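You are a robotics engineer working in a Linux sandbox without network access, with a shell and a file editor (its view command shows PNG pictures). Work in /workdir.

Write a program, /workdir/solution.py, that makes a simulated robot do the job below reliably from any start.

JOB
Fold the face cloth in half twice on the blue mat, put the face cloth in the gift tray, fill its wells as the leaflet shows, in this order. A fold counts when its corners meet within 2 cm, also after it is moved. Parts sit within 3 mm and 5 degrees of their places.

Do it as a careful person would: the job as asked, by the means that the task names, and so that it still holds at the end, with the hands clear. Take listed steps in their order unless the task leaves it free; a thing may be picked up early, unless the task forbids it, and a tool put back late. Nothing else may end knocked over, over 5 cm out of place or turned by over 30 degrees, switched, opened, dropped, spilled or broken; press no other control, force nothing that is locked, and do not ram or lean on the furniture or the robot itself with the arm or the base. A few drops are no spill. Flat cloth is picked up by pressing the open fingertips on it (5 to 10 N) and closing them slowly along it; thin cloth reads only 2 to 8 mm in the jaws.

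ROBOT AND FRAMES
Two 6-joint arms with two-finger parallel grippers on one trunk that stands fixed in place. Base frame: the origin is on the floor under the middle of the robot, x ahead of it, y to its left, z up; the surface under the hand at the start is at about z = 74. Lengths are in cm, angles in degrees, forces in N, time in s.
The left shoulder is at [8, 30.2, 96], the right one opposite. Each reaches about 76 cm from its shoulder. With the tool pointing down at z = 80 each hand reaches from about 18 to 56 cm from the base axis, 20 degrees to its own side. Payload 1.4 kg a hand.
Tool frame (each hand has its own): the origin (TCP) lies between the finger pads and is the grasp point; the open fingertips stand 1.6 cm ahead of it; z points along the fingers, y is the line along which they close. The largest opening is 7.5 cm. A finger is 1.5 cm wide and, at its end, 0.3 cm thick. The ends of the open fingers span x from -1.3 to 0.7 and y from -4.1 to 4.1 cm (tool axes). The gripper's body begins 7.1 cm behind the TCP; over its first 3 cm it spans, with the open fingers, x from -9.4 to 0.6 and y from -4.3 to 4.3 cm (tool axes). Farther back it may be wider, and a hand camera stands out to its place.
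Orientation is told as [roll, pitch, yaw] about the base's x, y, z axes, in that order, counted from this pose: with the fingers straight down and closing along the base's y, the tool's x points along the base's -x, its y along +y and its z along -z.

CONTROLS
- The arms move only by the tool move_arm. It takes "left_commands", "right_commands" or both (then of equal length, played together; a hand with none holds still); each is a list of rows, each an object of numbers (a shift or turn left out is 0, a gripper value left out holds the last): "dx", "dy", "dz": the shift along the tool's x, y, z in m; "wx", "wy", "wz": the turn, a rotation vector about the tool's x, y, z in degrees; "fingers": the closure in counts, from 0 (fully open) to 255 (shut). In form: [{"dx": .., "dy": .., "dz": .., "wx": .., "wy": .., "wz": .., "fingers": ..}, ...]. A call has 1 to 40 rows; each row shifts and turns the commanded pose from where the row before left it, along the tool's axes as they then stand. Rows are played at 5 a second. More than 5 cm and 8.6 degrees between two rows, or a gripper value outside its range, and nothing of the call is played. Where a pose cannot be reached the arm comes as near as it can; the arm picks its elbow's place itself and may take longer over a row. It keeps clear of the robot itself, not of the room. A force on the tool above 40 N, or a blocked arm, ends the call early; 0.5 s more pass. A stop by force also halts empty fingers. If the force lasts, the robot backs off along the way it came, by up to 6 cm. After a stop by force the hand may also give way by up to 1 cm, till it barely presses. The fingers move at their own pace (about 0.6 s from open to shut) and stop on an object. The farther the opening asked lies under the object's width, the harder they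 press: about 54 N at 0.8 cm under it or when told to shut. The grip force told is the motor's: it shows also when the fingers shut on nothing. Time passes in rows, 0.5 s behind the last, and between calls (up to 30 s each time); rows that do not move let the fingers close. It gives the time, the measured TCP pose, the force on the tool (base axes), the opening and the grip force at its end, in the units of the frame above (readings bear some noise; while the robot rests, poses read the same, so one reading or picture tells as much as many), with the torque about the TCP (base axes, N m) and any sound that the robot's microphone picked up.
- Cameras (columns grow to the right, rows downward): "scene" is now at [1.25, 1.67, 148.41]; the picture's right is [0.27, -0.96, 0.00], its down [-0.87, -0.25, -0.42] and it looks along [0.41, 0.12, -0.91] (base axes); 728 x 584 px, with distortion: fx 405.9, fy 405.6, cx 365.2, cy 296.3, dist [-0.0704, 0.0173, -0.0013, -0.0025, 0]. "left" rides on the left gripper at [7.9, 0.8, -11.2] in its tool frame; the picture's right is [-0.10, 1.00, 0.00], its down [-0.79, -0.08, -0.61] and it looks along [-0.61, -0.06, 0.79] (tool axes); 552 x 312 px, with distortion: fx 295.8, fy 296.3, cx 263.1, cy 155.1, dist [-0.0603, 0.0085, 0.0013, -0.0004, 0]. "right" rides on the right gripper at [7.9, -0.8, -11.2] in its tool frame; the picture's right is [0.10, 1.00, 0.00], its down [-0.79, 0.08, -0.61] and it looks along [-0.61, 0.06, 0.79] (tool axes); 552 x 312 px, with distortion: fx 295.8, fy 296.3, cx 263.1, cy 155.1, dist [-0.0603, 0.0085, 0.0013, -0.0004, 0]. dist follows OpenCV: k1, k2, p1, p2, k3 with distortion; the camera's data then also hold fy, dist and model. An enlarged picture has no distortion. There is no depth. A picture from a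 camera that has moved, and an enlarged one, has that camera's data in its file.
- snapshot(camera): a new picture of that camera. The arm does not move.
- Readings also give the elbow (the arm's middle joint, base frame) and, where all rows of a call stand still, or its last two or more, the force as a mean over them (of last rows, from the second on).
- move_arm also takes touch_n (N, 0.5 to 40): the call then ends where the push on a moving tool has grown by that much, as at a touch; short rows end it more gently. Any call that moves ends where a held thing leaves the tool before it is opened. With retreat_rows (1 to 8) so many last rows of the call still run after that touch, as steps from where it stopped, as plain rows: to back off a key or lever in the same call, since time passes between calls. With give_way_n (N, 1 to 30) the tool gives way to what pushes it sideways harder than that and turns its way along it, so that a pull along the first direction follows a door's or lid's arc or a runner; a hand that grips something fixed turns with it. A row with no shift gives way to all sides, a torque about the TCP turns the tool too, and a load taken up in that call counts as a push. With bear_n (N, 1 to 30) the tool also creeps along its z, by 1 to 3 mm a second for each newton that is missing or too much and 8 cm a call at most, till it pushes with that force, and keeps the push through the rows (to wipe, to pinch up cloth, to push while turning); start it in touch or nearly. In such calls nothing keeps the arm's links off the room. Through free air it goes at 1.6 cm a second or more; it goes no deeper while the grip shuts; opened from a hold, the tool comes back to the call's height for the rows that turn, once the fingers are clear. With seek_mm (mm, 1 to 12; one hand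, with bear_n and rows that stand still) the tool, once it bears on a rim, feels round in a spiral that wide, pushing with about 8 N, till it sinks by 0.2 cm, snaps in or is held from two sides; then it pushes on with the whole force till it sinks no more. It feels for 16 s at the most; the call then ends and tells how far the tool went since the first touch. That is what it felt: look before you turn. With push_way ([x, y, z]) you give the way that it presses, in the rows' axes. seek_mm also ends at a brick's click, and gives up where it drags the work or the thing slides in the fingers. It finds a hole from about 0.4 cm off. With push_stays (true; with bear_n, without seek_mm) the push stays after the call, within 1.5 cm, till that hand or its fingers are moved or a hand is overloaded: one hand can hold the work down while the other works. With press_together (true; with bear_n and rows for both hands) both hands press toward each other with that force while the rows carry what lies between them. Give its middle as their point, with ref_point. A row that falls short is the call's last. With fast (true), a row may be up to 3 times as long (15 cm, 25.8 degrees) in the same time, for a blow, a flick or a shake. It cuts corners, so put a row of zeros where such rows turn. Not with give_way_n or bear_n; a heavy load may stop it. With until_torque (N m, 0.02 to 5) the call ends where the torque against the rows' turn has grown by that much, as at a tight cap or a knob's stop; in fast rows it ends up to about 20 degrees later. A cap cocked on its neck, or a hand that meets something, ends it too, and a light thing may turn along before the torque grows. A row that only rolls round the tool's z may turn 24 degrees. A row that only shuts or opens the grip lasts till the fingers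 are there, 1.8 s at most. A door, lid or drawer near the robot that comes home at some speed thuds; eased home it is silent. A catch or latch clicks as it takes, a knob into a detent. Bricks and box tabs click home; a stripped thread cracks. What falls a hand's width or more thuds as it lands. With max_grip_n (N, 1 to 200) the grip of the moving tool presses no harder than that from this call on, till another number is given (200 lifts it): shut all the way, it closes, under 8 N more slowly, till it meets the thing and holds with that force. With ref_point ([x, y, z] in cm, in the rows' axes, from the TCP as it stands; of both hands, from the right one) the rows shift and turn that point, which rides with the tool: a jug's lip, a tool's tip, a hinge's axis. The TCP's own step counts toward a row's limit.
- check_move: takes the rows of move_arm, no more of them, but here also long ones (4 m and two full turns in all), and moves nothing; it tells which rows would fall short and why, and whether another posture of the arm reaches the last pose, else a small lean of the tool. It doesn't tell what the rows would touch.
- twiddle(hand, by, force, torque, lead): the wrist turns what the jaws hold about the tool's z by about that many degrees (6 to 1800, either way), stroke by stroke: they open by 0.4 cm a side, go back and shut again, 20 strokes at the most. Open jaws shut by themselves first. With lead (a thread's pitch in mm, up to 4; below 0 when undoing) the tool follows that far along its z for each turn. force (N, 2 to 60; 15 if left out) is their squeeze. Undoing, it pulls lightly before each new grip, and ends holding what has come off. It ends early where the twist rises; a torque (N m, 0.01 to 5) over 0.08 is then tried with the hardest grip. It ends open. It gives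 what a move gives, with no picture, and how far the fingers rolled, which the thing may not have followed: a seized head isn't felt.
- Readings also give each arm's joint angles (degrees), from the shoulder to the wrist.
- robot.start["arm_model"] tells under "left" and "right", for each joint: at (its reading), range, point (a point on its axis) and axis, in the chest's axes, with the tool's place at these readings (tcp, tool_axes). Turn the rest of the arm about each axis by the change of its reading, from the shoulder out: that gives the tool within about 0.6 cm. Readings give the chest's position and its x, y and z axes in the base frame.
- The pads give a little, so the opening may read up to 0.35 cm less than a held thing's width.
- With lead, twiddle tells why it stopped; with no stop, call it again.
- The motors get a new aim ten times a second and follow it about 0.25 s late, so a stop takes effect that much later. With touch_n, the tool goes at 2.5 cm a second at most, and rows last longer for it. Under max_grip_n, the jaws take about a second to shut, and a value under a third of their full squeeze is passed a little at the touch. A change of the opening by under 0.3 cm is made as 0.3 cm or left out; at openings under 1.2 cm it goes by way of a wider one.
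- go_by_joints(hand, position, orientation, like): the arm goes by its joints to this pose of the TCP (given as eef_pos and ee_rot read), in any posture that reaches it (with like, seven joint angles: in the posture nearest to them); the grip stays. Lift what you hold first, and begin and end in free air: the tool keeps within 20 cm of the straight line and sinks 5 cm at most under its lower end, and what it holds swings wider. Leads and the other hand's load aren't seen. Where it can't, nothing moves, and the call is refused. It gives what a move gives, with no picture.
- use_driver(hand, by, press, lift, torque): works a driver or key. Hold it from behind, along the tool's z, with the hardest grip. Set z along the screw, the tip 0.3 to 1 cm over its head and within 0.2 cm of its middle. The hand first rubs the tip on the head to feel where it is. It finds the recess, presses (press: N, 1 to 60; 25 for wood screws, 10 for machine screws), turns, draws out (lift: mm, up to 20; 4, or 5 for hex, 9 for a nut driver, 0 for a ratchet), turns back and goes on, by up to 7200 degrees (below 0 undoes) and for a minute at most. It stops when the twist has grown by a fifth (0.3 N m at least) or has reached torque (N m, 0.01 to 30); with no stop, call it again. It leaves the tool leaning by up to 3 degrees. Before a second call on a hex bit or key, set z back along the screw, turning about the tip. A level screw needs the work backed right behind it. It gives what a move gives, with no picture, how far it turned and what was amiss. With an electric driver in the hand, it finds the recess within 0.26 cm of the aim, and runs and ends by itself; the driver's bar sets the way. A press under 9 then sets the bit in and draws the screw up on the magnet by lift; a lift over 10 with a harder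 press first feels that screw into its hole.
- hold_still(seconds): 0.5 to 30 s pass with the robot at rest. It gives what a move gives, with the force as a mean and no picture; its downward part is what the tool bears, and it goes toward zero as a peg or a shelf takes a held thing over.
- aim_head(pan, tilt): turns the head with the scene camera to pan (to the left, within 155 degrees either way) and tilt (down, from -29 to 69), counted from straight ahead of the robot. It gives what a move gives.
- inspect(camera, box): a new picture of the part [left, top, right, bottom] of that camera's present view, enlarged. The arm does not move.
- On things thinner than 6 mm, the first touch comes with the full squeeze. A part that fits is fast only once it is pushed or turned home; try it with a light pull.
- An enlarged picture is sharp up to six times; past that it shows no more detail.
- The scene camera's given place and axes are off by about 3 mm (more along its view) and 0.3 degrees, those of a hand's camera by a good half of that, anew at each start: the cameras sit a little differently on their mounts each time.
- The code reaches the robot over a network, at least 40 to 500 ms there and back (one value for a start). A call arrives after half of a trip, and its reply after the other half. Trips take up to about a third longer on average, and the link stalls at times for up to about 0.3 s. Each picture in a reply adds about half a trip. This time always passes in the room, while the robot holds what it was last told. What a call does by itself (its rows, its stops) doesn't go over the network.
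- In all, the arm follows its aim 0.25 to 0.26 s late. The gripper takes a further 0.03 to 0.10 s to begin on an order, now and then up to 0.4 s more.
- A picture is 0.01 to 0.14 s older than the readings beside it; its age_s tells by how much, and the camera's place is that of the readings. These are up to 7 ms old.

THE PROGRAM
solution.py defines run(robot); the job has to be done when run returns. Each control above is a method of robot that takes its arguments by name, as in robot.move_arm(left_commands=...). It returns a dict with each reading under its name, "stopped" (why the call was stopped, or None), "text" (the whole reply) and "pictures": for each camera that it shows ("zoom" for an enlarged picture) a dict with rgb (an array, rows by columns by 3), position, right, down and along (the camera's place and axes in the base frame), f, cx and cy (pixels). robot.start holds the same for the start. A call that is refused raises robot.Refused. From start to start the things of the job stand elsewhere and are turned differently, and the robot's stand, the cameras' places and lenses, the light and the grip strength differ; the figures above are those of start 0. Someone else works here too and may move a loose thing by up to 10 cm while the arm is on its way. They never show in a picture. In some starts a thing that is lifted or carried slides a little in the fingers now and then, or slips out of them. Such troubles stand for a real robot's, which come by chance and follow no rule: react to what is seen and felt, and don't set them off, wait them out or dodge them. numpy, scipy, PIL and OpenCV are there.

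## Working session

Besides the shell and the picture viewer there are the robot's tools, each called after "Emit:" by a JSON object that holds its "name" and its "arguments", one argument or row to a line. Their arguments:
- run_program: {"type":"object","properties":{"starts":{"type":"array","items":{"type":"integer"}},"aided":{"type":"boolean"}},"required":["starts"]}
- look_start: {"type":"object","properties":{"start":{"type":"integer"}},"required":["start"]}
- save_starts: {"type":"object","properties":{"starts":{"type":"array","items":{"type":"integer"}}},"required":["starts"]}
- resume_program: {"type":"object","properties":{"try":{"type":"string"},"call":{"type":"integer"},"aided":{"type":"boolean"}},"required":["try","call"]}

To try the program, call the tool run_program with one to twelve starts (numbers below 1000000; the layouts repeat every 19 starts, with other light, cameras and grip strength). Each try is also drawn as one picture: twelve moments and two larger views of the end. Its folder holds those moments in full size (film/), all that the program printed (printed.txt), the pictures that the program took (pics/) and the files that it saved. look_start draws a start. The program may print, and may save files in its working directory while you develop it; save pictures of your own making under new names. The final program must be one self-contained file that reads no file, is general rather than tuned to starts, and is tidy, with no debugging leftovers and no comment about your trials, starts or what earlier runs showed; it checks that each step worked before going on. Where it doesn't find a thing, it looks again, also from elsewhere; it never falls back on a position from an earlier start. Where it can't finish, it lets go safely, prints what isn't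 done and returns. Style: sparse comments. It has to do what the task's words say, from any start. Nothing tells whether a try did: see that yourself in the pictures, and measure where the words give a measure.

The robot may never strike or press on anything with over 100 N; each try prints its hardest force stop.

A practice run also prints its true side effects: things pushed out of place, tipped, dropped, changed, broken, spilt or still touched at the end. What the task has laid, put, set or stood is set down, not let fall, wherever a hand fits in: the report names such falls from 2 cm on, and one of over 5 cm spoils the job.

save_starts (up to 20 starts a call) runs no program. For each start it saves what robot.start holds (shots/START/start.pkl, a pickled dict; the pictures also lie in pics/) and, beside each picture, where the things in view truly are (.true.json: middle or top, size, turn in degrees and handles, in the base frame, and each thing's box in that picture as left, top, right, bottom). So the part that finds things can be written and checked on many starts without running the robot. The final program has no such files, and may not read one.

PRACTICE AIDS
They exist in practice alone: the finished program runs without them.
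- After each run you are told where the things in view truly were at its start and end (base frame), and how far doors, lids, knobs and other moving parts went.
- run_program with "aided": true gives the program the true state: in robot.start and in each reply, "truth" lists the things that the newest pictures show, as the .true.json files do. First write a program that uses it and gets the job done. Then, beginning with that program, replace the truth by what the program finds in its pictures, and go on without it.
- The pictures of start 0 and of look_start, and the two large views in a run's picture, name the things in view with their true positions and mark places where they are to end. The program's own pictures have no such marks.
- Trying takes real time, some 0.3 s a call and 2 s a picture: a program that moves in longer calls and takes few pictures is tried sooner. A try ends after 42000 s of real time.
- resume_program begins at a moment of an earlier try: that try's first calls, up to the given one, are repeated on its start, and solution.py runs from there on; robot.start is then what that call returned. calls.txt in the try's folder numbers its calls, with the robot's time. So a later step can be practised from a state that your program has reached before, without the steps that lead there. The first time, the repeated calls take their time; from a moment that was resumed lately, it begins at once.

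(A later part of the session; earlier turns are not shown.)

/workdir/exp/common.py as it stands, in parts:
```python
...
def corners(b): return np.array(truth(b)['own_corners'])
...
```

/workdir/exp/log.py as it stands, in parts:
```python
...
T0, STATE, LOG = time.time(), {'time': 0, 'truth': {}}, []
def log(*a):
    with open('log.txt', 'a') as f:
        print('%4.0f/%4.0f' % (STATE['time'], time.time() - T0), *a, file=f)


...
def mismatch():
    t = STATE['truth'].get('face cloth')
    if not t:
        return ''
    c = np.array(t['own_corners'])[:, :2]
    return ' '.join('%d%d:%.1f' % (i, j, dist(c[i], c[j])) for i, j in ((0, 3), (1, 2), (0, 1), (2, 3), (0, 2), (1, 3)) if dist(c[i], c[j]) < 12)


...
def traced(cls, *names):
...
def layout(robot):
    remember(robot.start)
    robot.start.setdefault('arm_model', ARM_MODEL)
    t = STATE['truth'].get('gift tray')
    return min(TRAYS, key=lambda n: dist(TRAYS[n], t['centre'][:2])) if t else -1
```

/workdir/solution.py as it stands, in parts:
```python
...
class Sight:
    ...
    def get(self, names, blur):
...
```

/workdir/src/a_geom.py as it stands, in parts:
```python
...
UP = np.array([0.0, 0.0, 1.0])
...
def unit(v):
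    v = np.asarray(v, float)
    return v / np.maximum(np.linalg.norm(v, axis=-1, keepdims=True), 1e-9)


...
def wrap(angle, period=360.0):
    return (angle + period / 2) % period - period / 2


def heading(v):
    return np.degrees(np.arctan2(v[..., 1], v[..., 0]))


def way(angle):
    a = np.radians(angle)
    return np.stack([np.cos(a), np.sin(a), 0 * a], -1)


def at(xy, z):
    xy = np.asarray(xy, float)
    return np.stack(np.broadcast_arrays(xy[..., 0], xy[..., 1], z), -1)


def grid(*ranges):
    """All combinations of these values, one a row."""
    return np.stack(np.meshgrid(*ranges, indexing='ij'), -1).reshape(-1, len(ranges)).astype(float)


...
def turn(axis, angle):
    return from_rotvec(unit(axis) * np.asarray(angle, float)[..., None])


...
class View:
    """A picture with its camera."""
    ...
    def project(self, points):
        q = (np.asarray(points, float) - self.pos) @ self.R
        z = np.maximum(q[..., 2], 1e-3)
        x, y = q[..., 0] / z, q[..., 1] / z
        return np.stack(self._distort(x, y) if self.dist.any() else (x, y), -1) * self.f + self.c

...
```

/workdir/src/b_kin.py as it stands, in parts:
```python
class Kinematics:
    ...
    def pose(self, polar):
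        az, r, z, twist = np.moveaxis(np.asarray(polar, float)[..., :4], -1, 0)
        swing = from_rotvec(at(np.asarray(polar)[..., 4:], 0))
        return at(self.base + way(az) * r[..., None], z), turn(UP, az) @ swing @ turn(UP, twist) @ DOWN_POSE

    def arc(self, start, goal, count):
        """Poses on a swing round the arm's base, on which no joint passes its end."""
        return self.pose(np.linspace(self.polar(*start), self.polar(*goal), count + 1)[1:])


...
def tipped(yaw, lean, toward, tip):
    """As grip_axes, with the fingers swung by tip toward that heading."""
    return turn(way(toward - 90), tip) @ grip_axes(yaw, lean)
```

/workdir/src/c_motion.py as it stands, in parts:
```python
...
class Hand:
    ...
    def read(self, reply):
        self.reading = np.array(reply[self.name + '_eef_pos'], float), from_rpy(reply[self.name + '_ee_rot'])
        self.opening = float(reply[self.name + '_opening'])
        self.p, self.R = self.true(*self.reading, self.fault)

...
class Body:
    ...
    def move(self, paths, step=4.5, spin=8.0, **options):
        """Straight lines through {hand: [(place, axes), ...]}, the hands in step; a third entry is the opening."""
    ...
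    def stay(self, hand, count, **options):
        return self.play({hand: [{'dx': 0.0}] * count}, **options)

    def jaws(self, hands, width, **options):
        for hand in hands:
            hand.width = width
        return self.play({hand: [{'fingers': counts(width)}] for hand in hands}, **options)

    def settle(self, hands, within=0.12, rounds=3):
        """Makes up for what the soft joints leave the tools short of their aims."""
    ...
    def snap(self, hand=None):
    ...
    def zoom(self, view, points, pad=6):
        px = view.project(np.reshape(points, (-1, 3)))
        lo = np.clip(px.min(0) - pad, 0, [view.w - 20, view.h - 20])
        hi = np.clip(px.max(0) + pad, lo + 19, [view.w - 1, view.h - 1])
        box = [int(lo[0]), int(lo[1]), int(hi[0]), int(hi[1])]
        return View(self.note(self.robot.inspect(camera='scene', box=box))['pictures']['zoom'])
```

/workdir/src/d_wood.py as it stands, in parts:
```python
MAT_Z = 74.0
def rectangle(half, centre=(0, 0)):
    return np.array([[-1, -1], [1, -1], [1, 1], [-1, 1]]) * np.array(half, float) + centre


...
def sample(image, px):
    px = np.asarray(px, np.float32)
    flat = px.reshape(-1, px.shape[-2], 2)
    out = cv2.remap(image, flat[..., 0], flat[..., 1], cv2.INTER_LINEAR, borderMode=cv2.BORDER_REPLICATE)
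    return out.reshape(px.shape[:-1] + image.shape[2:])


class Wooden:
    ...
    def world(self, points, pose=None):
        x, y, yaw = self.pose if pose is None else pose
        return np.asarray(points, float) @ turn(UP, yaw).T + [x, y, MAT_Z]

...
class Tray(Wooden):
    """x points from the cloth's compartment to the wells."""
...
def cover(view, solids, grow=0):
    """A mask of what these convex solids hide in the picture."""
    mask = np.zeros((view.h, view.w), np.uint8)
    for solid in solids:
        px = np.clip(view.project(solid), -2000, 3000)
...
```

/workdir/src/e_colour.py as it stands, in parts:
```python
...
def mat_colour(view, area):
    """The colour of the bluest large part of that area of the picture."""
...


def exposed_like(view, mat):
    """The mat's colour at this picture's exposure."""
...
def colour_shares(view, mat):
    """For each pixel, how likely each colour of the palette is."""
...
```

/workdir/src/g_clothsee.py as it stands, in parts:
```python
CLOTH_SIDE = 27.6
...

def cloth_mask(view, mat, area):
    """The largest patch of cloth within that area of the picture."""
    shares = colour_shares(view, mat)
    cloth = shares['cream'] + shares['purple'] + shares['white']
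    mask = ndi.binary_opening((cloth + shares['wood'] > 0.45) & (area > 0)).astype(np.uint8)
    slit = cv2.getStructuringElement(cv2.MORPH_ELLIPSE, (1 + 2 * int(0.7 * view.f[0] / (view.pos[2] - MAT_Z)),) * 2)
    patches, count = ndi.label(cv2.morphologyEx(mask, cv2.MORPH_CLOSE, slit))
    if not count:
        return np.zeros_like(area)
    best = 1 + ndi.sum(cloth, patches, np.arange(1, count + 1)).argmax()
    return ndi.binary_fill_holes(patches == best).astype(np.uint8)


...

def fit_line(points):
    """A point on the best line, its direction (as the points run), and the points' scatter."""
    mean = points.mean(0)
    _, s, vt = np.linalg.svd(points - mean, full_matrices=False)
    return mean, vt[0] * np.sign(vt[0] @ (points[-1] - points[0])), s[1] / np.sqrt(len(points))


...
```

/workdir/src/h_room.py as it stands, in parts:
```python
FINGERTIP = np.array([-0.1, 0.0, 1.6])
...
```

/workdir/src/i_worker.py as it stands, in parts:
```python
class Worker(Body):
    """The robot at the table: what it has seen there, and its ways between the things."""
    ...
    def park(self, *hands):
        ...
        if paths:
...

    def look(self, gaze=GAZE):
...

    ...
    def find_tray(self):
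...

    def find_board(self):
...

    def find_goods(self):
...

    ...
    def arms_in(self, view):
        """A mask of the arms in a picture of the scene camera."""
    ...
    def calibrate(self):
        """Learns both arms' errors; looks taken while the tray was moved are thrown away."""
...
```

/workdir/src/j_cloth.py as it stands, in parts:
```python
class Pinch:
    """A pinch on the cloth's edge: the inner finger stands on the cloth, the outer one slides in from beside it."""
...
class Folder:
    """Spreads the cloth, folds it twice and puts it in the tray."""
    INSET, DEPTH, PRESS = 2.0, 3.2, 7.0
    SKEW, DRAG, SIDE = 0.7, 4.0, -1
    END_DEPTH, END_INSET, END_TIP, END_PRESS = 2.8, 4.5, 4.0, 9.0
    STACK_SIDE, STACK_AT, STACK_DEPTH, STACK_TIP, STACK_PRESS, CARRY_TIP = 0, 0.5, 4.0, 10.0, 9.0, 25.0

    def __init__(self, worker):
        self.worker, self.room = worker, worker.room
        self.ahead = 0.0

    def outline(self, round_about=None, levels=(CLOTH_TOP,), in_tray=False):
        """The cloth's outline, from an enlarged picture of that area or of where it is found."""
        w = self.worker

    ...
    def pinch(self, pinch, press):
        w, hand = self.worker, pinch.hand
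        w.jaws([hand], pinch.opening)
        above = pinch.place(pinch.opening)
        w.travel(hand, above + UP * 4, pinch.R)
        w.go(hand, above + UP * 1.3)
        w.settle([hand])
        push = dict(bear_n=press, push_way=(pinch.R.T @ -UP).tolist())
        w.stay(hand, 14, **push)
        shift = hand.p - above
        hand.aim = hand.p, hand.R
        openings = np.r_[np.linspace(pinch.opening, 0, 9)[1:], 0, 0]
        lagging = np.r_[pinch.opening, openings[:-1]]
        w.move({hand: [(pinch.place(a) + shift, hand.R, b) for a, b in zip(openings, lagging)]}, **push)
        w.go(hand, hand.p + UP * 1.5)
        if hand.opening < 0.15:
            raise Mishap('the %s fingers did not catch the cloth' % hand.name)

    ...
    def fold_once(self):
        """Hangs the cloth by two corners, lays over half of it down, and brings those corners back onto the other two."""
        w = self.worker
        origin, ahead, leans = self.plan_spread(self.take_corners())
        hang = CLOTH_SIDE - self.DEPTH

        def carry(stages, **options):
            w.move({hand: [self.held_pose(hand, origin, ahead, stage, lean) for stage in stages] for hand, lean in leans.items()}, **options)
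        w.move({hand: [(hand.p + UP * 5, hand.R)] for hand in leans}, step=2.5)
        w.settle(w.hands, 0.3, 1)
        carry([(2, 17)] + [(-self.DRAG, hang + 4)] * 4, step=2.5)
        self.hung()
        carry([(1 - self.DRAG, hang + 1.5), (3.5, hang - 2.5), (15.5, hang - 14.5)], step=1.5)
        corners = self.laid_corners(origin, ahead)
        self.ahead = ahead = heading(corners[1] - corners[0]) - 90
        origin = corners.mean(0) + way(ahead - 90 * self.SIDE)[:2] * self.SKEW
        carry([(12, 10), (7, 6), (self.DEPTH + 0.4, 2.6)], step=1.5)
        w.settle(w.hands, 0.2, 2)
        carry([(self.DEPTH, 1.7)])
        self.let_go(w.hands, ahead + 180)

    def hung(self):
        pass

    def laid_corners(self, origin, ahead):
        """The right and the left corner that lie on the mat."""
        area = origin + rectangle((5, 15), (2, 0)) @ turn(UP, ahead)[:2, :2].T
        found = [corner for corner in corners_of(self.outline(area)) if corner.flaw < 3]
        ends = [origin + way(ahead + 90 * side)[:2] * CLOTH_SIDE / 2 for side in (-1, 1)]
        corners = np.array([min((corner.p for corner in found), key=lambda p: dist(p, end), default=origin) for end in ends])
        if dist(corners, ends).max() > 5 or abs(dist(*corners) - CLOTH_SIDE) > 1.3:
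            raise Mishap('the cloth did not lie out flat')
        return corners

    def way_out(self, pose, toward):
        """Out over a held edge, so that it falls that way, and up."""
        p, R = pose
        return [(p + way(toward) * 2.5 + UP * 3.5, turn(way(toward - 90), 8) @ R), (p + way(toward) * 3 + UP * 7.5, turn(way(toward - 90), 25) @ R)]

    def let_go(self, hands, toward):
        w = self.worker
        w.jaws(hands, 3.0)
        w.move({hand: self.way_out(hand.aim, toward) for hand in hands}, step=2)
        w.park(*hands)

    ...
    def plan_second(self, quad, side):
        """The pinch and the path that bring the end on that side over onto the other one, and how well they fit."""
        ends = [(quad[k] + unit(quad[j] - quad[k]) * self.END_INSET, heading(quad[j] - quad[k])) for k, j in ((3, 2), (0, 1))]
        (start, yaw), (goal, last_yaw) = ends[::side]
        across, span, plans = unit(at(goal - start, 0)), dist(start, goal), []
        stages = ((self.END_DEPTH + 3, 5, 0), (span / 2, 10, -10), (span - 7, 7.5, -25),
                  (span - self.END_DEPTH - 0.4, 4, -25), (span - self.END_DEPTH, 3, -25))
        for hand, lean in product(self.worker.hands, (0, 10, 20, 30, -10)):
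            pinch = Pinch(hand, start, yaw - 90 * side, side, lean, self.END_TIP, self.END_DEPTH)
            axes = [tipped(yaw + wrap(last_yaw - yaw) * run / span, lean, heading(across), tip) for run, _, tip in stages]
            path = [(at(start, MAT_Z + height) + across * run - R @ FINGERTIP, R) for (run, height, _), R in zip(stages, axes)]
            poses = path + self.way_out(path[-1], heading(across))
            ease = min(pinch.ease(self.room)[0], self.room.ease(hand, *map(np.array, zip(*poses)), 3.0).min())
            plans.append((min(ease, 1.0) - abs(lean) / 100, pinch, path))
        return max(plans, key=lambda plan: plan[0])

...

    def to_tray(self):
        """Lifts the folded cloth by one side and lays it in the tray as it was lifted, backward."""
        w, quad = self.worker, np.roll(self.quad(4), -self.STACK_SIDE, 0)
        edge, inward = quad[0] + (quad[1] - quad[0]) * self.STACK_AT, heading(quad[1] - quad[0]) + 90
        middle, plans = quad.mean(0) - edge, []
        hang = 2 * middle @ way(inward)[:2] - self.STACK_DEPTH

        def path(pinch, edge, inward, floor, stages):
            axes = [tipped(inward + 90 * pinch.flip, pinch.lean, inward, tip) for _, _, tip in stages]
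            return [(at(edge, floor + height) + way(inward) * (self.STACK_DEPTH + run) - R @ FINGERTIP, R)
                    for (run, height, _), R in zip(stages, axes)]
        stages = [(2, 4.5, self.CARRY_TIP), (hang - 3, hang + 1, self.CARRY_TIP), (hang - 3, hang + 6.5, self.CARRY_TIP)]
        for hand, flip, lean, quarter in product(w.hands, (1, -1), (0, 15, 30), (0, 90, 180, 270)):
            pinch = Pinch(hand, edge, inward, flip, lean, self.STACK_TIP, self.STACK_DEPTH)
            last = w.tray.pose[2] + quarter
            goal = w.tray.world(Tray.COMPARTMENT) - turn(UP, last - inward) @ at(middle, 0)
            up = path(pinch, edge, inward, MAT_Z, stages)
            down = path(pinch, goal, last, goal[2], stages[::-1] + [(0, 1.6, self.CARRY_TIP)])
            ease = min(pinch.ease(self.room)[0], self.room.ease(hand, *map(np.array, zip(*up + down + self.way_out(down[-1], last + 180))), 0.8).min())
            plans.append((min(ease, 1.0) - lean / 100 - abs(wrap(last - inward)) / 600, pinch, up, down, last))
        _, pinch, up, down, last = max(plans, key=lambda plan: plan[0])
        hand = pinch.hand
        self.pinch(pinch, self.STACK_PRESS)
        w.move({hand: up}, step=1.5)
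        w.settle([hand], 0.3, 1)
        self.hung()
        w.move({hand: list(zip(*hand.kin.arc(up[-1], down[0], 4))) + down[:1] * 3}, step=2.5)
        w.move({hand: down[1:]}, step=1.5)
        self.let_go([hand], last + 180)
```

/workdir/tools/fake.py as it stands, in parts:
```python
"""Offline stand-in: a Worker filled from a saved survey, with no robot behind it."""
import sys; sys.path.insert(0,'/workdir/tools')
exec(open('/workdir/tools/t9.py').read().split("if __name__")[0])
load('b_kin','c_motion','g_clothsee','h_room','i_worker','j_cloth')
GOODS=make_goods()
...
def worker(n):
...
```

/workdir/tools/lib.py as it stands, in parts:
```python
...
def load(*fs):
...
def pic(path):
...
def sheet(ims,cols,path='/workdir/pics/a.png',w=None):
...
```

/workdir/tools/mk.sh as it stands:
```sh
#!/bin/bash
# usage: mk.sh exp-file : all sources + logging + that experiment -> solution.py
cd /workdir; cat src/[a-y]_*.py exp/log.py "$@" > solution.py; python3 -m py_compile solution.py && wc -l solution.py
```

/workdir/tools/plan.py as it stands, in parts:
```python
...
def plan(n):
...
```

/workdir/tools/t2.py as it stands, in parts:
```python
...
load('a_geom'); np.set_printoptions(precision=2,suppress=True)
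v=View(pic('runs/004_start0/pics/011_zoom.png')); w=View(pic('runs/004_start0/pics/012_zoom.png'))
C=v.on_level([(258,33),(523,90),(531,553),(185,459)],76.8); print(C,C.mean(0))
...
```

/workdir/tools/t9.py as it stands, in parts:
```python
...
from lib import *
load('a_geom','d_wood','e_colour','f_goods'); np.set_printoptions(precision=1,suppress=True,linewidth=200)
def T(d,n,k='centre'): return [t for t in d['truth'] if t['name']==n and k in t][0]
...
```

```bash
cd /workdir
python3 - <<'E'
import re
p='src/g_clothsee.py';s=open(p).read()
s=s.replace('''def cloth_mask(view, mat, area):
    """The largest patch of cloth within that area of the picture."""
    shares = colour_shares(view, mat)
    cloth = shares['cream'] + shares['purple'] + shares['white']
    mask = ndi.binary_opening((cloth + shares['wood'] > 0.45) & (area > 0)).astype(np.uint8)
''','''def cloth_and_mat(view, mat):
    """For each pixel, how likely it shows cloth, and the mat; in deep shade the two differ by hue alone."""
    shares = colour_shares(view, mat)
    rgb = cv2.GaussianBlur(view.rgb, (0, 0), 1.2) + 4.0
    warmth = np.log(rgb[..., 0] / rgb[..., 1] * mat[1] / mat[0])
    shade = rgb[..., 1] < 0.75 * exposed_like(view, mat)[1]
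    cloth = shares['cream'] + shares['purple'] + shares['white'] + 0.5 * shares['wood']
    return np.maximum(cloth, shade & (warmth > 0.16)), np.maximum(shares['mat'], shade & (warmth < 0.07))


def cloth_mask(view, mat, area):
    """The largest patch of cloth within that area of the picture."""
    cloth = cloth_and_mat(view, mat)[0]
    mask = ndi.binary_opening((cloth > 0.4) & (area > 0)).astype(np.uint8)
''')
s=s.replace('''def fit_line(points):''','''def edge_offsets(view, cloth, mat, ends, out, z, span=3.0):
    """How far out from the line between these ends the cloth meets the mat, at each end; None where too little shows."""
    runs, steps = np.linspace(0.03, 0.97, 48), np.arange(-span, span, 0.05)
    px = view.project(at(ends[0] + runs[:, None, None] * (ends[1] - ends[0]) + steps[:, None] * out[:2], z))
    inside, outside = (ndi.uniform_filter1d(sample(share.astype(np.float32), px), 12, axis=1) for share in (cloth, mat))
    score = np.minimum(inside[:, :-16], outside[:, 16:]) + 0.2 * (inside[:, :-16] - inside[:, 16:] - abs(inside[:, 8:-8] - 0.5))
    seen = score.max(1) > 0.65
    runs, offsets = runs[seen], steps[8:-8][score.argmax(1)][seen]
    if len(runs) < 12 or np.ptp(runs) < 0.4:
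        return None
    return least_squares(lambda x: x[0] + (x[1] - x[0]) * runs - offsets, [np.median(offsets)] * 2, loss='cauchy', f_scale=0.15).x


def fit_line(points):''')
open(p,'w').write(s)

p='src/j_cloth.py';s=open(p).read()
s=s.replace('''    SKEW, DRAG, SIDE = 0.7, 4.0, -1
    END_DEPTH, END_INSET, END_TIP, END_PRESS = 2.8, 4.5, 4.0, 9.0
    STACK_SIDE, STACK_AT, STACK_DEPTH, STACK_TIP, STACK_PRESS, CARRY_TIP = 0, 0.5, 4.0, 10.0, 9.0, 25.0
''','''    SKEW, DRAG, SIDE, FLAP, CREASE = 0.9, 4.0, -1, 2.1, 13.1
    END_DEPTH, END_INSET, END_TIP, END_PRESS, END_SHIFT = 2.8, 4.5, 4.0, 9.0, 0.6
    STACK_SIDE, STACK_AT, STACK_TURN, STACK_DEPTH, STACK_TIP, STACK_PRESS, CARRY_TIP = 2, 0.5, 0, 5.0, 10.0, 9.0, 25.0
''')
s=s.replace('''        push = dict(bear_n=press, push_way=(pinch.R.T @ -UP).tolist())
        w.stay(hand, 14, **push)
        shift''','''        push = dict(bear_n=press, push_way=(pinch.R.T @ -UP).tolist())
        w.stay(hand, 7, may_stop=True, **dict(push, bear_n=3.0))
        w.stay(hand, 7, may_stop=True, **push)
        shift''')
s=s.replace('''        self.ahead = ahead = heading(corners[1] - corners[0]) - 90
        origin = corners.mean(0) + way(ahead - 90 * self.SIDE)[:2] * self.SKEW
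        carry([(12, 10), (7, 6), (self.DEPTH + 0.4, 2.6)], step=1.5)
        w.settle(w.hands, 0.2, 2)
        carry([(self.DEPTH, 1.7)])
        self.let_go(w.hands, ahead + 180)
''','''        self.ahead = ahead = heading(corners[1] - corners[0]) - 90
        origin, ahead = self.rolled(corners.mean(0), ahead, self.SKEW * np.array([-1, 1]))
        carry([(12, 10), (7, 6), (self.FLAP + 0.4, 2.6)], step=1.5)
        w.settle(w.hands, 0.2, 2)
        for _ in range(3):
            misses = self.crease_misses(corners)
            if misses is None or abs(misses).max() < 0.35:
                break
            origin, ahead = self.rolled(origin, ahead, -misses.clip(-1.5, 1.5))
            carry([(self.FLAP + 0.4, 2.6)])
            w.settle(w.hands, 0.15, 2)
        carry([(self.FLAP, 1.7)])
        self.let_go(w.hands, ahead + 180)

    def rolled(self, origin, ahead, shifts):
        """The top layer's edge after the crease has rolled so that its right and left corner go ahead by these."""
        skew = (shifts[1] - shifts[0]) / 2
        return origin + (way(ahead) * shifts.mean() + way(ahead + 90) * skew)[:2], ahead - np.degrees(2 * skew / CLOTH_SIDE)

    def crease_misses(self, corners):
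        """How far the two held corners would come to lie ahead of their places, told by where the crease is."""
        w, out = self.worker, way(self.ahead)
        view = w.zoom(w.view, [at(corners, MAT_Z) + out * run for run in (-3, 17)])
        cloth, mat = cloth_and_mat(view, w.mat)
        near = edge_offsets(view, cloth, mat, corners, -out, MAT_Z + 0.3)
        far = edge_offsets(view, cloth, mat, corners + out[:2] * self.CREASE, out, MAT_Z + 1.4)
        if far is not None:
            return 2 * (far + (0 if near is None else near)) - self.SKEW * np.array([-1, 1])
''')
s=s.replace('''        ends = [(quad[k] + unit(quad[j] - quad[k]) * self.END_INSET, heading(quad[j] - quad[k])) for k, j in ((3, 2), (0, 1))]
        (start, yaw), (goal, last_yaw) = ends[::side]
''','''        yaw = last_yaw = heading(quad[2] - quad[1]) - 90
        start, goal = (quad[j] + unit(quad[k] - quad[j]) * (self.CREASE + 0.3 - self.END_INSET) for k, j in ((3, 2), (0, 1))[::side])
        goal = goal + way(yaw)[:2] * self.END_SHIFT
''')
i=s.index('    def to_tray(self):')
s=s[:i]+'''    def to_tray(self):
        """Lifts the folded cloth by one side and drags it down into the tray."""
        w, quad = self.worker, np.roll(self.quad(4), -self.STACK_SIDE, 0)
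        edge, inward = quad[0] + (quad[1] - quad[0]) * self.STACK_AT, heading(quad[1] - quad[0]) + 90 + self.STACK_TURN
        middle, plans = quad.mean(0) - edge, []
        hang = ((quad - edge) @ way(inward)[:2]).max() - self.STACK_DEPTH

        def path(pinch, edge, inward, floor, stages):
            axes = [tipped(inward + 90 * pinch.flip, pinch.lean, inward, tip) for _, _, tip in stages]
            return [(at(edge, floor + height) + way(inward) * (self.STACK_DEPTH + run) - R @ FINGERTIP, R)
                    for (run, height, _), R in zip(stages, axes)]
        tip = self.CARRY_TIP
        lift = [(2, 4.5, tip), (hang - 3, hang + 1, tip), (hang - 2, hang + 7.5, tip)]
        lay = [(hang, hang + 7, tip), (hang, hang + 1.5, tip), (hang - 3.5, hang - 1.5, tip), (2, 4.5, tip), (0, 2.2, tip)]
        for hand, flip, lean, quarter in product(w.hands, (1, -1), (0, 15, 30), (0, 90, 180, 270)):
            pinch = Pinch(hand, edge, inward, flip, lean, self.STACK_TIP, self.STACK_DEPTH)
            last = w.tray.pose[2] + quarter + self.STACK_TURN
            goal = w.tray.world(Tray.COMPARTMENT) - turn(UP, last - inward) @ at(middle, 0)
            up, down = path(pinch, edge, inward, MAT_Z, lift), path(pinch, goal, last, goal[2], lay)
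            ease = min(pinch.ease(self.room)[0], self.room.ease(hand, *map(np.array, zip(*up + down + self.way_out(down[-1], last + 180))), 0.8).min())
            plans.append((min(ease, 1.0) - lean / 100 - abs(wrap(last - inward)) / 600, pinch, up, down, last))
        self.score, pinch, up, down, last = max(plans, key=lambda plan: plan[0])
        hand = pinch.hand
        self.pinch(pinch, self.STACK_PRESS)
        w.move({hand: up}, step=1.5)
        w.settle([hand], 0.3, 1)
        self.hung()
        w.move({hand: list(zip(*hand.kin.arc(up[-1], down[0], 4))) + down[:1] * 3}, step=2.5)
        w.move({hand: down[1:]}, step=1.5)
        self.hung()
        self.let_go([hand], last + 180, 5.0)
'''
s=s.replace('''    def let_go(self, hands, toward):
        w = self.worker
        w.jaws(hands, 3.0)''','''    def let_go(self, hands, toward, width=3.0):
        w = self.worker
        w.jaws(hands, width)''')
open(p,'w').write(s)
E
cat tools/fake.py; cat > tools/t21.py <<'E'
import sys;sys.path.insert(0,'/workdir/tools')
from lib import *
load('a_geom','b_kin','c_motion','d_wood','e_colour','f_goods','g_clothsee')
ims=[]
for n,k in [(1,'067'),(0,'066'),(8,'061'),(8,'073'),(4,'090'),(12,'091')]:
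    R=f'/workdir/runs/015_start{n}/pics/'
    s=View(pic(sorted(glob.glob(R+'00[1-9]_scene.png'))[0]));mat=mat_colour(s,cover(s,[at(rectangle((18,35),(42,20)),MAT_Z)]))
    v=View(pic(R+k+'_zoom.png'));c,m=cloth_and_mat(v,mat)
    ims.append(np.dstack([c,c*0+(v.rgb[...,1]/400),m]).clip(0,1).__mul__(255).astype(np.uint8))
    if k=='073':
        cs=np.array([[29.6,-7.8],[22.5,19.0]]);o=way(heading(cs[1]-cs[0])-90)
        print(edge_offsets(v,c,m,cs,-o,74.3),edge_offsets(v,c,m,cs+o[:2]*13.1,o,75.4))
sheet(ims,3,w=400)
E
python3 tools/t21.py
```

```text
"""Offline stand-in: a Worker filled from a saved survey, with no robot behind it."""
import sys; sys.path.insert(0,'/workdir/tools')
exec(open('/workdir/tools/t9.py').read().split("if __name__")[0])
load('b_kin','c_motion','g_clothsee','h_room','i_worker','j_cloth')
GOODS=make_goods()
class Robot:
    def __init__(s,n): s.start=pickle.load(open(f'/workdir/shots/{n}/start.pkl','rb'));s.rows=0;s.calls=0
    def move_arm(s,left_commands=None,right_commands=None,**k):
        s.calls+=1;s.rows+=len(left_commands or right_commands);out={'stopped':None}
        for r in (left_commands or [])+(right_commands or []):
            assert np.linalg.norm([r.get(k,0) for k in('dx','dy','dz')])<.05 and np.linalg.norm([r.get(k,0) for k in('wx','wy','wz')])<8.6,r
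        for h in s.w.hands: out.update({h.name+'_eef_pos':h.order[0],h.name+'_ee_rot':to_rpy(h.order[1]),h.name+'_opening':max(h.width,.4)})
        return out
def worker(n):
    d=pickle.load(open(f'/workdir/data/survey{n}.pkl','rb'));r=Robot(n);w=r.w=Worker(r);w.d=d
    r.aim_head=lambda **k:0;w.snap=lambda h=None:asview(d['scene'],View);w.look()
    w.find_wooden=lambda kind,known=None:kind(d['wood'][kind is Board]);w.find_tray();w.find_board()
    f='/workdir/data/found%d.pkl'%n
    if not os.path.exists(f):
        S=Sight(asview(d['goods'],View),w.mat,at(w.board.pose,74));o={}
        for g in GOODS:
            x=seek_good(S,g,w.board,lambda p:(p[:,0]>12)&(p[:,0]<58)&(p[:,1]<82)&(p[:,1]>24))[0];o[g.name]=(x.p,x.R,x.score,x.rest,x.x)
        pickle.dump(o,open(f,'wb'))
    w.found={}
    for g in GOODS:
        p,R,s,rest,x=pickle.load(open(f,'rb'))[g.name];w.found[g.name]=F=Found(g,p,R,s);F.rest,F.x=rest,x;w.room.put(g.name,[F.solid()])
    return w
if __name__=='__main__':
  for n in range(19):
    w=worker(n);t=time.time();w.park();w.snap=lambda h=None:None;w.fingers_in=lambda *a:None;o=[]
    for h in w.hands:
        def st(hand,view,hid):
            cam=hand.p+hand.R@CAMERA;hand.looks.append(0);o.append('%s r%d d%d z%d'%(hand.name[0],hand.kin.chain(hand.p,hand.R)[0][5],dist(cam,w.tray.world([8,0,0])),cam[2]-74))
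        w.sight_tray=st;w.calibrate(h)
    print(n,*o,sep=' | ',end=' ');print(w.robot.rows,'%.1fs'%(time.time()-t))
[ 0.03157096 -0.14276887] [0.28785375 1.25557924]
```

View /workdir/pics/a.png

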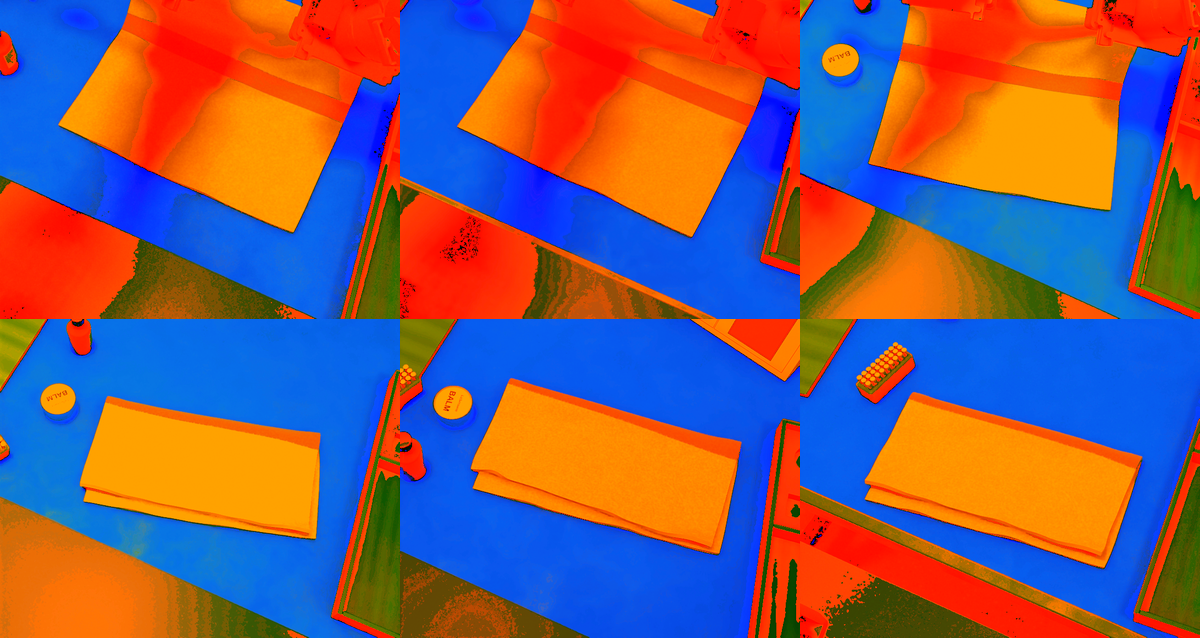

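```bash
cd /workdir; python3 - <<'E'
p='src/j_cloth.py';s=open(p).read()
s=s.replace("0.9, 4.0, -1, 2.1, 13.1","0.9, 4.0, -1, 2.1, 13.15")
s=s.replace("        cloth, mat = cloth_and_mat(view, w.mat)\n","        cloth, mat = np.array(cloth_and_mat(view, w.mat)) * (1 - w.arms_in(view))\n")
open(p,'w').write(s)
E
cat > exp/e8.py <<'E'

traced(Folder,'pinch','tug','laid_corners','let_go','quad','crease_misses')
traced(Worker,'view_tray')
VAR={8:dict(STACK_DEPTH=6.),1:dict(STACK_AT=.7,STACK_DEPTH=4.5),0:dict(STACK_AT=1.,STACK_TURN=45,STACK_DEPTH=5.5),13:dict(STACK_AT=.6,STACK_DEPTH=4.,STACK_TIP=30.),12:dict(STACK_SIDE=3,STACK_AT=.35,STACK_DEPTH=5.),4:dict(STACK_AT=.65,STACK_DEPTH=5.5,STACK_TIP=18.)}
def hung(self):
    w=self.worker;log('hung',cloth());w.zoom(w.view,np.array([h.p+d for h in w.hands if h.opening<2 for d in grid((-12,12),(-12,12),(0,74-h.p[2]))]))
Folder.hung=hung
def save(w,f):
    pickle.dump({'%.1f'%STATE['time']:([h.fault.tolist() for h in w.hands],f.ahead)},open('state.pkl','ab'))
def run(robot):
    n=layout(robot);w=Worker(robot);f=Folder(w)
    w.park();w.look();n=layout(robot) if n<0 else n;f.__dict__.update(VAR.get(n,{}));log('layout',n,VAR.get(n))
    w.find_tray();w.find_board();w.find_goods()
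    log('offset',w.tray.pose[:2]-STATE['truth']['gift tray']['centre'][:2])
    w.calibrate();log(*[(len(h.looks),h.fault[:6]) for h in w.hands]);w.find_goods()
    STATE['cloth']=1
    try:
        for step in (f.fold_once,f.fold_twice,f.to_tray):
            w.find_tray();step();w.snap();save(w,f);log('==',step.__name__,cloth(),mismatch());print(step.__name__,mismatch())
    except Exception as e:
        log(traceback.format_exc());print(repr(e))
    w.zoom(w.view,np.array(STATE['truth']['face cloth']['centre'])+grid((-12,12),(-12,12),[0]))
E
cat > tools/t22.py <<'E'
exec(open("/workdir/tools/fake.py").read().split("\nif __name__")[0])
VAR={8:dict(STACK_DEPTH=6.),1:dict(STACK_AT=.7,STACK_DEPTH=4.5),0:dict(STACK_AT=1.,STACK_TURN=45,STACK_DEPTH=5.5),13:dict(STACK_AT=.6,STACK_DEPTH=4.,STACK_TIP=30.),12:dict(STACK_SIDE=3,STACK_AT=.35,STACK_DEPTH=5.),4:dict(STACK_AT=.65,STACK_DEPTH=5.5,STACK_TIP=18.)}
Q={8:[[26.,5.2],[39.2,9.3],[35.8,22.],[23.,19.8]],1:[[26,16.5],[39.5,16.5],[39.5,30],[26,30]],0:[[26,20.5],[39.5,20.5],[39.5,34],[26,34]],13:[[29.5,11],[43,11],[43,24.5],[29.5,24.5]],12:[[27.5,28.5],[41,30],[39.5,43.5],[26,42]],4:[[30,10],[43.5,11.5],[42,25],[28.5,23.5]]}
for n in VAR:
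    w=worker(n);w.park();f=Folder(w);f.__dict__.update(VAR[n]);f.quad=lambda k:np.array(Q[n],float)
    p0=f.pinch
    def pin(p,F): print(n,p.hand.name,p.flip,p.lean,end=' ');p0(p,F)
    f.pinch=pin;f.to_tray();print(round(f.score,2))
E
python3 tools/t22.py; tools/mk.sh exp/e8.py; sed -n 1,20p src/d_wood.py
```

```text
8 left 1 30 -3.52
1 left 1 15 -0.84
0 left 1 0 -0.15
13 left 1 30 -1.71
12 left -1 0 1.0
4 left 1 30 -0.64
1547 solution.py


MAT_Z = 74.0


def rectangle(half, centre=(0, 0)):
    return np.array([[-1, -1], [1, -1], [1, 1], [-1, 1]]) * np.array(half, float) + centre


def circle(radius, centre=(0, 0), n=24):
    a = np.linspace(0, 2 * np.pi, n, endpoint=False)
    return np.c_[np.cos(a), np.sin(a)] * radius + centre


def along(polygon, gap=0.6):
    """Points on an anticlockwise polygon's sides, with the outward normals."""
    points, normals = [], []
    for a, b in zip(polygon, np.roll(polygon, -1, 0)):
        n = max(1, int(dist(a, b) / gap))
        points.append(a + (b - a) * ((np.arange(n) + 0.5) / n)[:, None])
```

```bash
cd /workdir; python3 - <<'E'
p='src/j_cloth.py';s=open(p).read()
s=s.replace("(0, 15, 30), (0, 90, 180, 270)):\n            pinch = Pinch(hand, edge, inward, flip, lean, self.STACK_TIP","(0, 15, 30), (0, 90, 180, 270, None)):\n            pinch = Pinch(hand, edge, inward, flip, lean, self.STACK_TIP")
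s=s.replace("last = w.tray.pose[2] + quarter + self.STACK_TURN","last = w.tray.pose[2] + (quarter or 0) + self.STACK_TURN")
s=s.replace("            up, down = path(pinch, edge, inward, MAT_Z, lift)","            if quarter is None:\n                last, goal = inward, at(edge + way(inward)[:2] * 2, MAT_Z)\n            up, down = path(pinch, edge, inward, MAT_Z, lift)")
s=s.replace("- abs(wrap(last - inward)) / 600, pinch","- abs(wrap(last - inward)) / 600 - 0.5 * (quarter is None), pinch")
open(p,'w').write(s)
E
python3 tools/t22.py; tools/mk.sh exp/e8.py
```

```text
8 left 1 0 0.5
1 left 1 0 0.5
0 left 1 0 0.45
13 left 1 0 -1.09
12 left -1 0 1.0
4 left 1 0 0.06
1549 solution.py
```

Emit:
{"name": "run_program", "arguments": {
  "starts": [8,1,0,13,12,4],
  "aided": true
}}

```text
start 8: the program ran to its end; ended at 215 s after 110 calls; force stops 0; side effects: none; picture: runs/016_start8/film.png
truly, at the start (base frame, cm): face cloth middle [34.2, 9.8, 76.2], its own corners [[36.8, 16.9, 74.8], [28.9, 10.5, 74.3], [31.7, -4.2, 74.3], [43.5, 15.4, 74.4]], 33% lying open; blue mat top [52.2, 12.0, 74.0], turned 90.0 degrees; gift tray top [32.2, -21.6, 74.5], turned 91.0 degrees; gift tray middle [38.7, -21.5, 75.4], turned -89.0 degrees; bath oil bottle middle [42.5, 29.4, 77.8], turned 71.0 degrees; balm tin middle [32.7, 27.6, 75.4], turned 137.0 degrees; bath fizzer middle [20.2, 55.8, 76.2], turned -132.0 degrees; lilac soap middle [43.5, 55.9, 77.0], turned -76.0 degrees; nail brush middle [24.9, 33.7, 76.3], turned -118.0 degrees; goods board middle [34.2, 45.4, 74.4], turned -91.0 degrees
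truly, at the end (base frame, cm): face cloth middle [31.8, 11.6, 75.2], its own corners [[24.1, 16.4, 74.3], [24.6, 16.8, 76.4], [24.4, 17.7, 75.2], [25.4, 18.2, 74.5]], 27% lying open; blue mat top [52.2, 12.0, 74.0], turned 90.0 degrees; gift tray top [32.2, -21.6, 74.5], turned 91.0 degrees; gift tray middle [38.7, -21.5, 75.4], turned -89.0 degrees; bath oil bottle middle [42.5, 29.4, 77.8], turned 71.0 degrees; balm tin middle [32.7, 27.6, 75.4], turned 137.0 degrees; bath fizzer middle [20.2, 55.8, 76.2], turned -132.0 degrees; lilac soap middle [43.5, 55.9, 77.0], turned -76.0 degrees; nail brush middle [24.9, 33.7, 76.3], turned -118.0 degrees
fold_once 03:2.2 12:2.2
fold_twice 03:2.0 12:1.0 01:1.1 23:1.1 02:1.7 13:0.9
to_tray 03:2.2 12:0.9 01:0.6 23:1.1 02:1.3 13:1.6

start 1: the program ran to its end; ended at 234 s after 116 calls; force stops 0; side effects: none; picture: runs/016_start1/film.png
truly, at the start (base frame, cm): face cloth middle [34.3, 17.5, 76.2], its own corners [[35.4, 25.1, 74.8], [28.9, 17.5, 74.3], [34.0, 3.3, 74.3], [42.2, 24.9, 74.4]], 33% lying open; blue mat top [52.2, 22.0, 74.0], turned 90.0 degrees; gift tray top [28.3, -13.9, 74.5], turned 93.0 degrees; gift tray middle [34.8, -13.6, 75.4], turned -87.0 degrees; bath oil bottle middle [30.9, 39.8, 77.8], turned 45.0 degrees; balm tin middle [29.3, 50.2, 76.3], turned 160.0 degrees; bath fizzer middle [21.6, 63.4, 76.5], turned 139.0 degrees; lilac soap middle [44.6, 64.3, 77.2], turned 126.0 degrees; nail brush middle [42.6, 43.8, 76.4], turned 56.0 degrees; goods board middle [33.0, 55.0, 74.4], turned -90.0 degrees
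truly, at the end (base frame, cm): face cloth middle [32.7, 21.0, 75.3], its own corners [[24.4, 24.7, 74.3], [29.5, 30.1, 75.5], [27.5, 29.5, 74.3], [29.3, 29.9, 74.3]], 30% lying open; blue mat top [52.2, 22.0, 74.0], turned 90.0 degrees; gift tray top [28.3, -13.9, 74.5], turned 93.0 degrees; gift tray middle [34.8, -13.6, 75.4], turned -87.0 degrees; bath oil bottle middle [30.9, 39.8, 77.8], turned 45.0 degrees; balm tin middle [29.3, 50.2, 76.3], turned 160.0 degrees; bath fizzer middle [21.6, 63.4, 76.5], turned 139.0 degrees; lilac soap middle [44.6, 64.3, 77.2], turned 126.0 degrees; nail brush middle [42.6, 43.8, 76.4], turned 56.0 degrees; teal t-shirt middle [37.2, -79.0, 76.2], its own corners (two of the hem, then the upper outer ends) [[32.1, -81.3, 74.3], [37.6, -78.4, 74.2], [40.4, -85.2, 74.1], [32.8, -67.5, 74.1]], the middle of its top edge [41.7, -75.5, 74.2], 22% lying open; goods board middle [33.0, 55.0, 74.4], turned -90.0 degrees
fold_once 03:3.1 12:3.4
fold_twice 03:3.0 12:2.2 01:3.5 23:1.8 02:1.7 13:0.5
to_tray 03:7.1 12:2.1 01:7.4 23:1.8 02:5.7 13:0.3

start 0: the program ran to its end; ended at 215 s after 102 calls; force stops 0; side effects: face cloth is still touched; picture: runs/016_start0/film.png
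truly, at the start (base frame, cm): face cloth middle [45.6, 27.1, 76.1], its own corners [[46.9, 34.5, 74.4], [40.1, 27.3, 74.3], [44.8, 13.0, 74.3], [54.4, 34.1, 74.4]], 34% lying open; blue mat top [57.2, 22.0, 74.0], turned 90.0 degrees; gift tray top [37.0, -9.7, 74.5], turned 95.0 degrees; gift tray middle [43.5, -9.1, 75.4], turned -85.0 degrees; bath oil bottle middle [40.7, 49.9, 78.7], turned -36.0 degrees; balm tin middle [43.1, 42.6, 75.4], turned 86.0 degrees; bath fizzer middle [44.4, 63.6, 76.5], turned 33.0 degrees; lilac soap middle [51.5, 64.0, 77.2], turned -8.0 degrees; nail brush middle [48.8, 44.1, 76.2], turned -83.0 degrees; goods board middle [40.9, 57.4, 74.4], turned -93.0 degrees
truly, at the end (base frame, cm): face cloth middle [44.5, -15.9, 89.7], its own corners [[43.0, -16.0, 96.3], [42.9, -15.2, 98.6], [43.6, -14.0, 98.4], [42.8, -15.8, 97.0]], 14% lying open; gift tray top [37.0, -9.7, 74.5], turned 95.0 degrees; gift tray middle [43.5, -9.1, 75.4], turned -85.0 degrees; bath oil bottle middle [40.7, 49.9, 78.7], turned -36.0 degrees; balm tin middle [43.1, 42.6, 75.4], turned 86.0 degrees; bath fizzer middle [44.4, 63.6, 76.5], turned 33.0 degrees; lilac soap middle [51.5, 64.0, 77.2], turned -8.0 degrees; nail brush middle [48.8, 44.1, 76.2], turned -83.0 degrees; teal t-shirt middle [42.2, -79.0, 76.2], its own corners (two of the hem, then the upper outer ends) [[37.1, -81.3, 74.3], [42.6, -78.4, 74.2], [45.4, -85.2, 74.1], [37.8, -67.5, 74.1]], the middle of its top edge [46.7, -75.5, 74.2], 22% lying open
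fold_once 03:0.8 12:1.4
fold_twice 03:0.7 12:2.0 01:0.7 23:1.8 02:2.0 13:1.4
Mishap('left hand out of reach, approached as far as the arm can')

start 13: the program ran to its end; ended at 126 s after 58 calls; force stops 0; side effects: face cloth is still touched; picture: runs/016_start13/film.png
truly, at the start (base frame, cm): face cloth middle [38.1, 2.6, 76.1], its own corners [[40.6, 9.6, 74.6], [32.6, 3.9, 74.3], [35.4, -9.6, 77.2], [47.4, 8.6, 74.4]], 33% lying open; blue mat top [52.2, 12.0, 74.0], turned 90.0 degrees; gift tray top [28.7, -19.6, 74.5], turned 88.0 degrees; gift tray middle [35.2, -19.8, 75.4], turned -92.0 degrees; bath oil bottle middle [29.7, 30.3, 75.6], turned -3.0 degrees; balm tin middle [32.9, 27.0, 75.4], turned -143.0 degrees; bath fizzer middle [44.7, 52.5, 76.5], turned 172.0 degrees; nail brush middle [42.6, 45.2, 76.6], turned 162.0 degrees; goods board middle [33.0, 45.3, 74.4], turned -94.0 degrees
truly, at the end (base frame, cm): face cloth middle [37.8, 5.1, 75.9], its own corners [[39.6, 11.6, 74.3], [31.4, 6.7, 74.3], [33.9, -4.6, 76.1], [46.6, 8.8, 75.7]], 34% lying open; blue mat top [52.2, 12.0, 74.0], turned 90.0 degrees; gift tray top [28.7, -19.6, 74.5], turned 88.0 degrees; gift tray middle [35.2, -19.8, 75.4], turned -92.0 degrees; bath oil bottle middle [29.7, 30.3, 75.6], turned -3.0 degrees; balm tin middle [32.9, 27.0, 75.4], turned -143.0 degrees; bath fizzer middle [44.7, 52.5, 76.5], turned 172.0 degrees; lilac soap middle [15.5, 55.6, 75.2], turned -86.0 degrees; nail brush middle [42.6, 45.2, 76.6], turned 162.0 degrees; gift set leaflet middle [68.5, 20.8, 87.3], turned -80.0 degrees; goods board middle [33.0, 45.3, 74.4], turned -94.0 degrees
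Mishap('left hand out of reach, approached as far as the arm can')

start 12: the program ran to its end; ended at 142 s after 71 calls; force stops 0; side effects: none; picture: runs/016_start12/film.png
truly, at the start (base frame, cm): face cloth middle [40.4, 30.4, 76.3], its own corners [[40.1, 38.1, 74.3], [35.7, 29.2, 74.3], [44.3, 16.9, 74.3], [46.4, 39.0, 74.5]], 31% lying open; blue mat top [62.2, 32.0, 74.0], turned 90.0 degrees; gift tray top [36.2, 0.3, 74.5], turned 95.0 degrees; gift tray middle [42.7, 0.9, 75.4], turned -85.0 degrees; bath oil bottle middle [53.3, 61.0, 78.7], turned 32.0 degrees; balm tin middle [53.8, 47.2, 75.4], turned -156.0 degrees; bath fizzer middle [31.8, 69.5, 76.1], turned -31.0 degrees; lilac soap middle [45.6, 70.9, 77.2], turned 24.0 degrees; nail brush middle [40.8, 48.1, 75.7], turned -12.0 degrees; goods board middle [46.9, 66.5, 74.4], turned -83.0 degrees
truly, at the end (base frame, cm): face cloth middle [40.4, 30.4, 76.3], its own corners [[40.1, 38.1, 74.3], [35.7, 29.2, 74.3], [44.3, 16.9, 74.3], [46.4, 39.0, 74.5]], 31% lying open; blue mat top [62.2, 32.0, 74.0], turned 90.0 degrees; gift tray top [36.2, 0.3, 74.5], turned 95.0 degrees; gift tray middle [42.7, 0.9, 75.4], turned -85.0 degrees; bath oil bottle middle [53.3, 61.0, 78.7], turned 32.0 degrees; balm tin middle [53.8, 47.2, 75.4], turned -156.0 degrees; bath fizzer middle [31.8, 69.5, 76.1], turned -31.0 degrees; lilac soap middle [45.6, 70.9, 77.2], turned 24.0 degrees; nail brush middle [40.8, 48.1, 75.7], turned -12.0 degrees; teal t-shirt middle [47.2, -69.0, 76.2], its own corners (two of the hem, then the upper outer ends) [[42.2, -71.3, 74.3], [47.6, -68.4, 74.2], [50.5, -75.2, 74.1], [42.8, -57.5, 74.1]], the middle of its top edge [51.7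, -65.5, 74.2], 22% lying open
Mishap('two corners of the cloth could not be got at')

start 4: the program ran to its end; ended at 238 s after 124 calls; force stops 0; side effects: none; picture: runs/016_start4/film.png
truly, at the start (base frame, cm): face cloth middle [38.9, 7.5, 76.0], its own corners [[41.4, 14.5, 74.3], [33.5, 8.8, 74.3], [36.0, -6.7, 74.3], [49.2, 13.2, 74.4]], 35% lying open; blue mat top [52.2, 12.0, 74.0], turned 90.0 degrees; gift tray top [28.5, -19.0, 74.5], turned 98.0 degrees; gift tray middle [35.0, -18.1, 75.4], turned -82.0 degrees; bath oil bottle middle [27.9, 30.5, 77.8], turned 175.0 degrees; balm tin middle [36.3, 29.6, 75.4], turned -171.0 degrees; bath fizzer middle [40.6, 51.4, 76.5], turned -91.0 degrees; lilac soap middle [27.6, 53.6, 77.2], turned -163.0 degrees; nail brush middle [34.5, 36.7, 76.6], turned 157.0 degrees; goods board middle [35.8, 45.2, 74.4], turned -90.0 degrees; gift set leaflet middle [72.3, 11.9, 87.3], turned -108.0 degrees
truly, at the end (base frame, cm): face cloth middle [35.0, 15.0, 75.4], its own corners [[29.6, 20.6, 74.3], [31.0, 22.3, 76.3], [29.7, 23.7, 74.3], [29.2, 22.3, 74.3]], 28% lying open; blue mat top [52.2, 12.0, 74.0], turned 90.0 degrees; gift tray top [28.5, -19.0, 74.5], turned 98.0 degrees; gift tray middle [35.0, -18.1, 75.4], turned -82.0 degrees; bath oil bottle middle [27.9, 30.5, 77.8], turned 175.0 degrees; balm tin middle [36.5, 30.0, 75.4], turned -170.0 degrees; bath fizzer middle [40.6, 51.4, 76.5], turned -91.0 degrees; lilac soap middle [27.6, 53.6, 77.2], turned -163.0 degrees; nail brush middle [34.5, 36.7, 76.6], turned 157.0 degrees
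fold_once 03:1.0 12:3.2
fold_twice 03:0.9 12:2.2 01:2.7 23:1.8 02:2.6 13:2.5
to_tray 03:1.7 12:1.9 01:2.2 23:1.5 02:3.1 13:1.8
```

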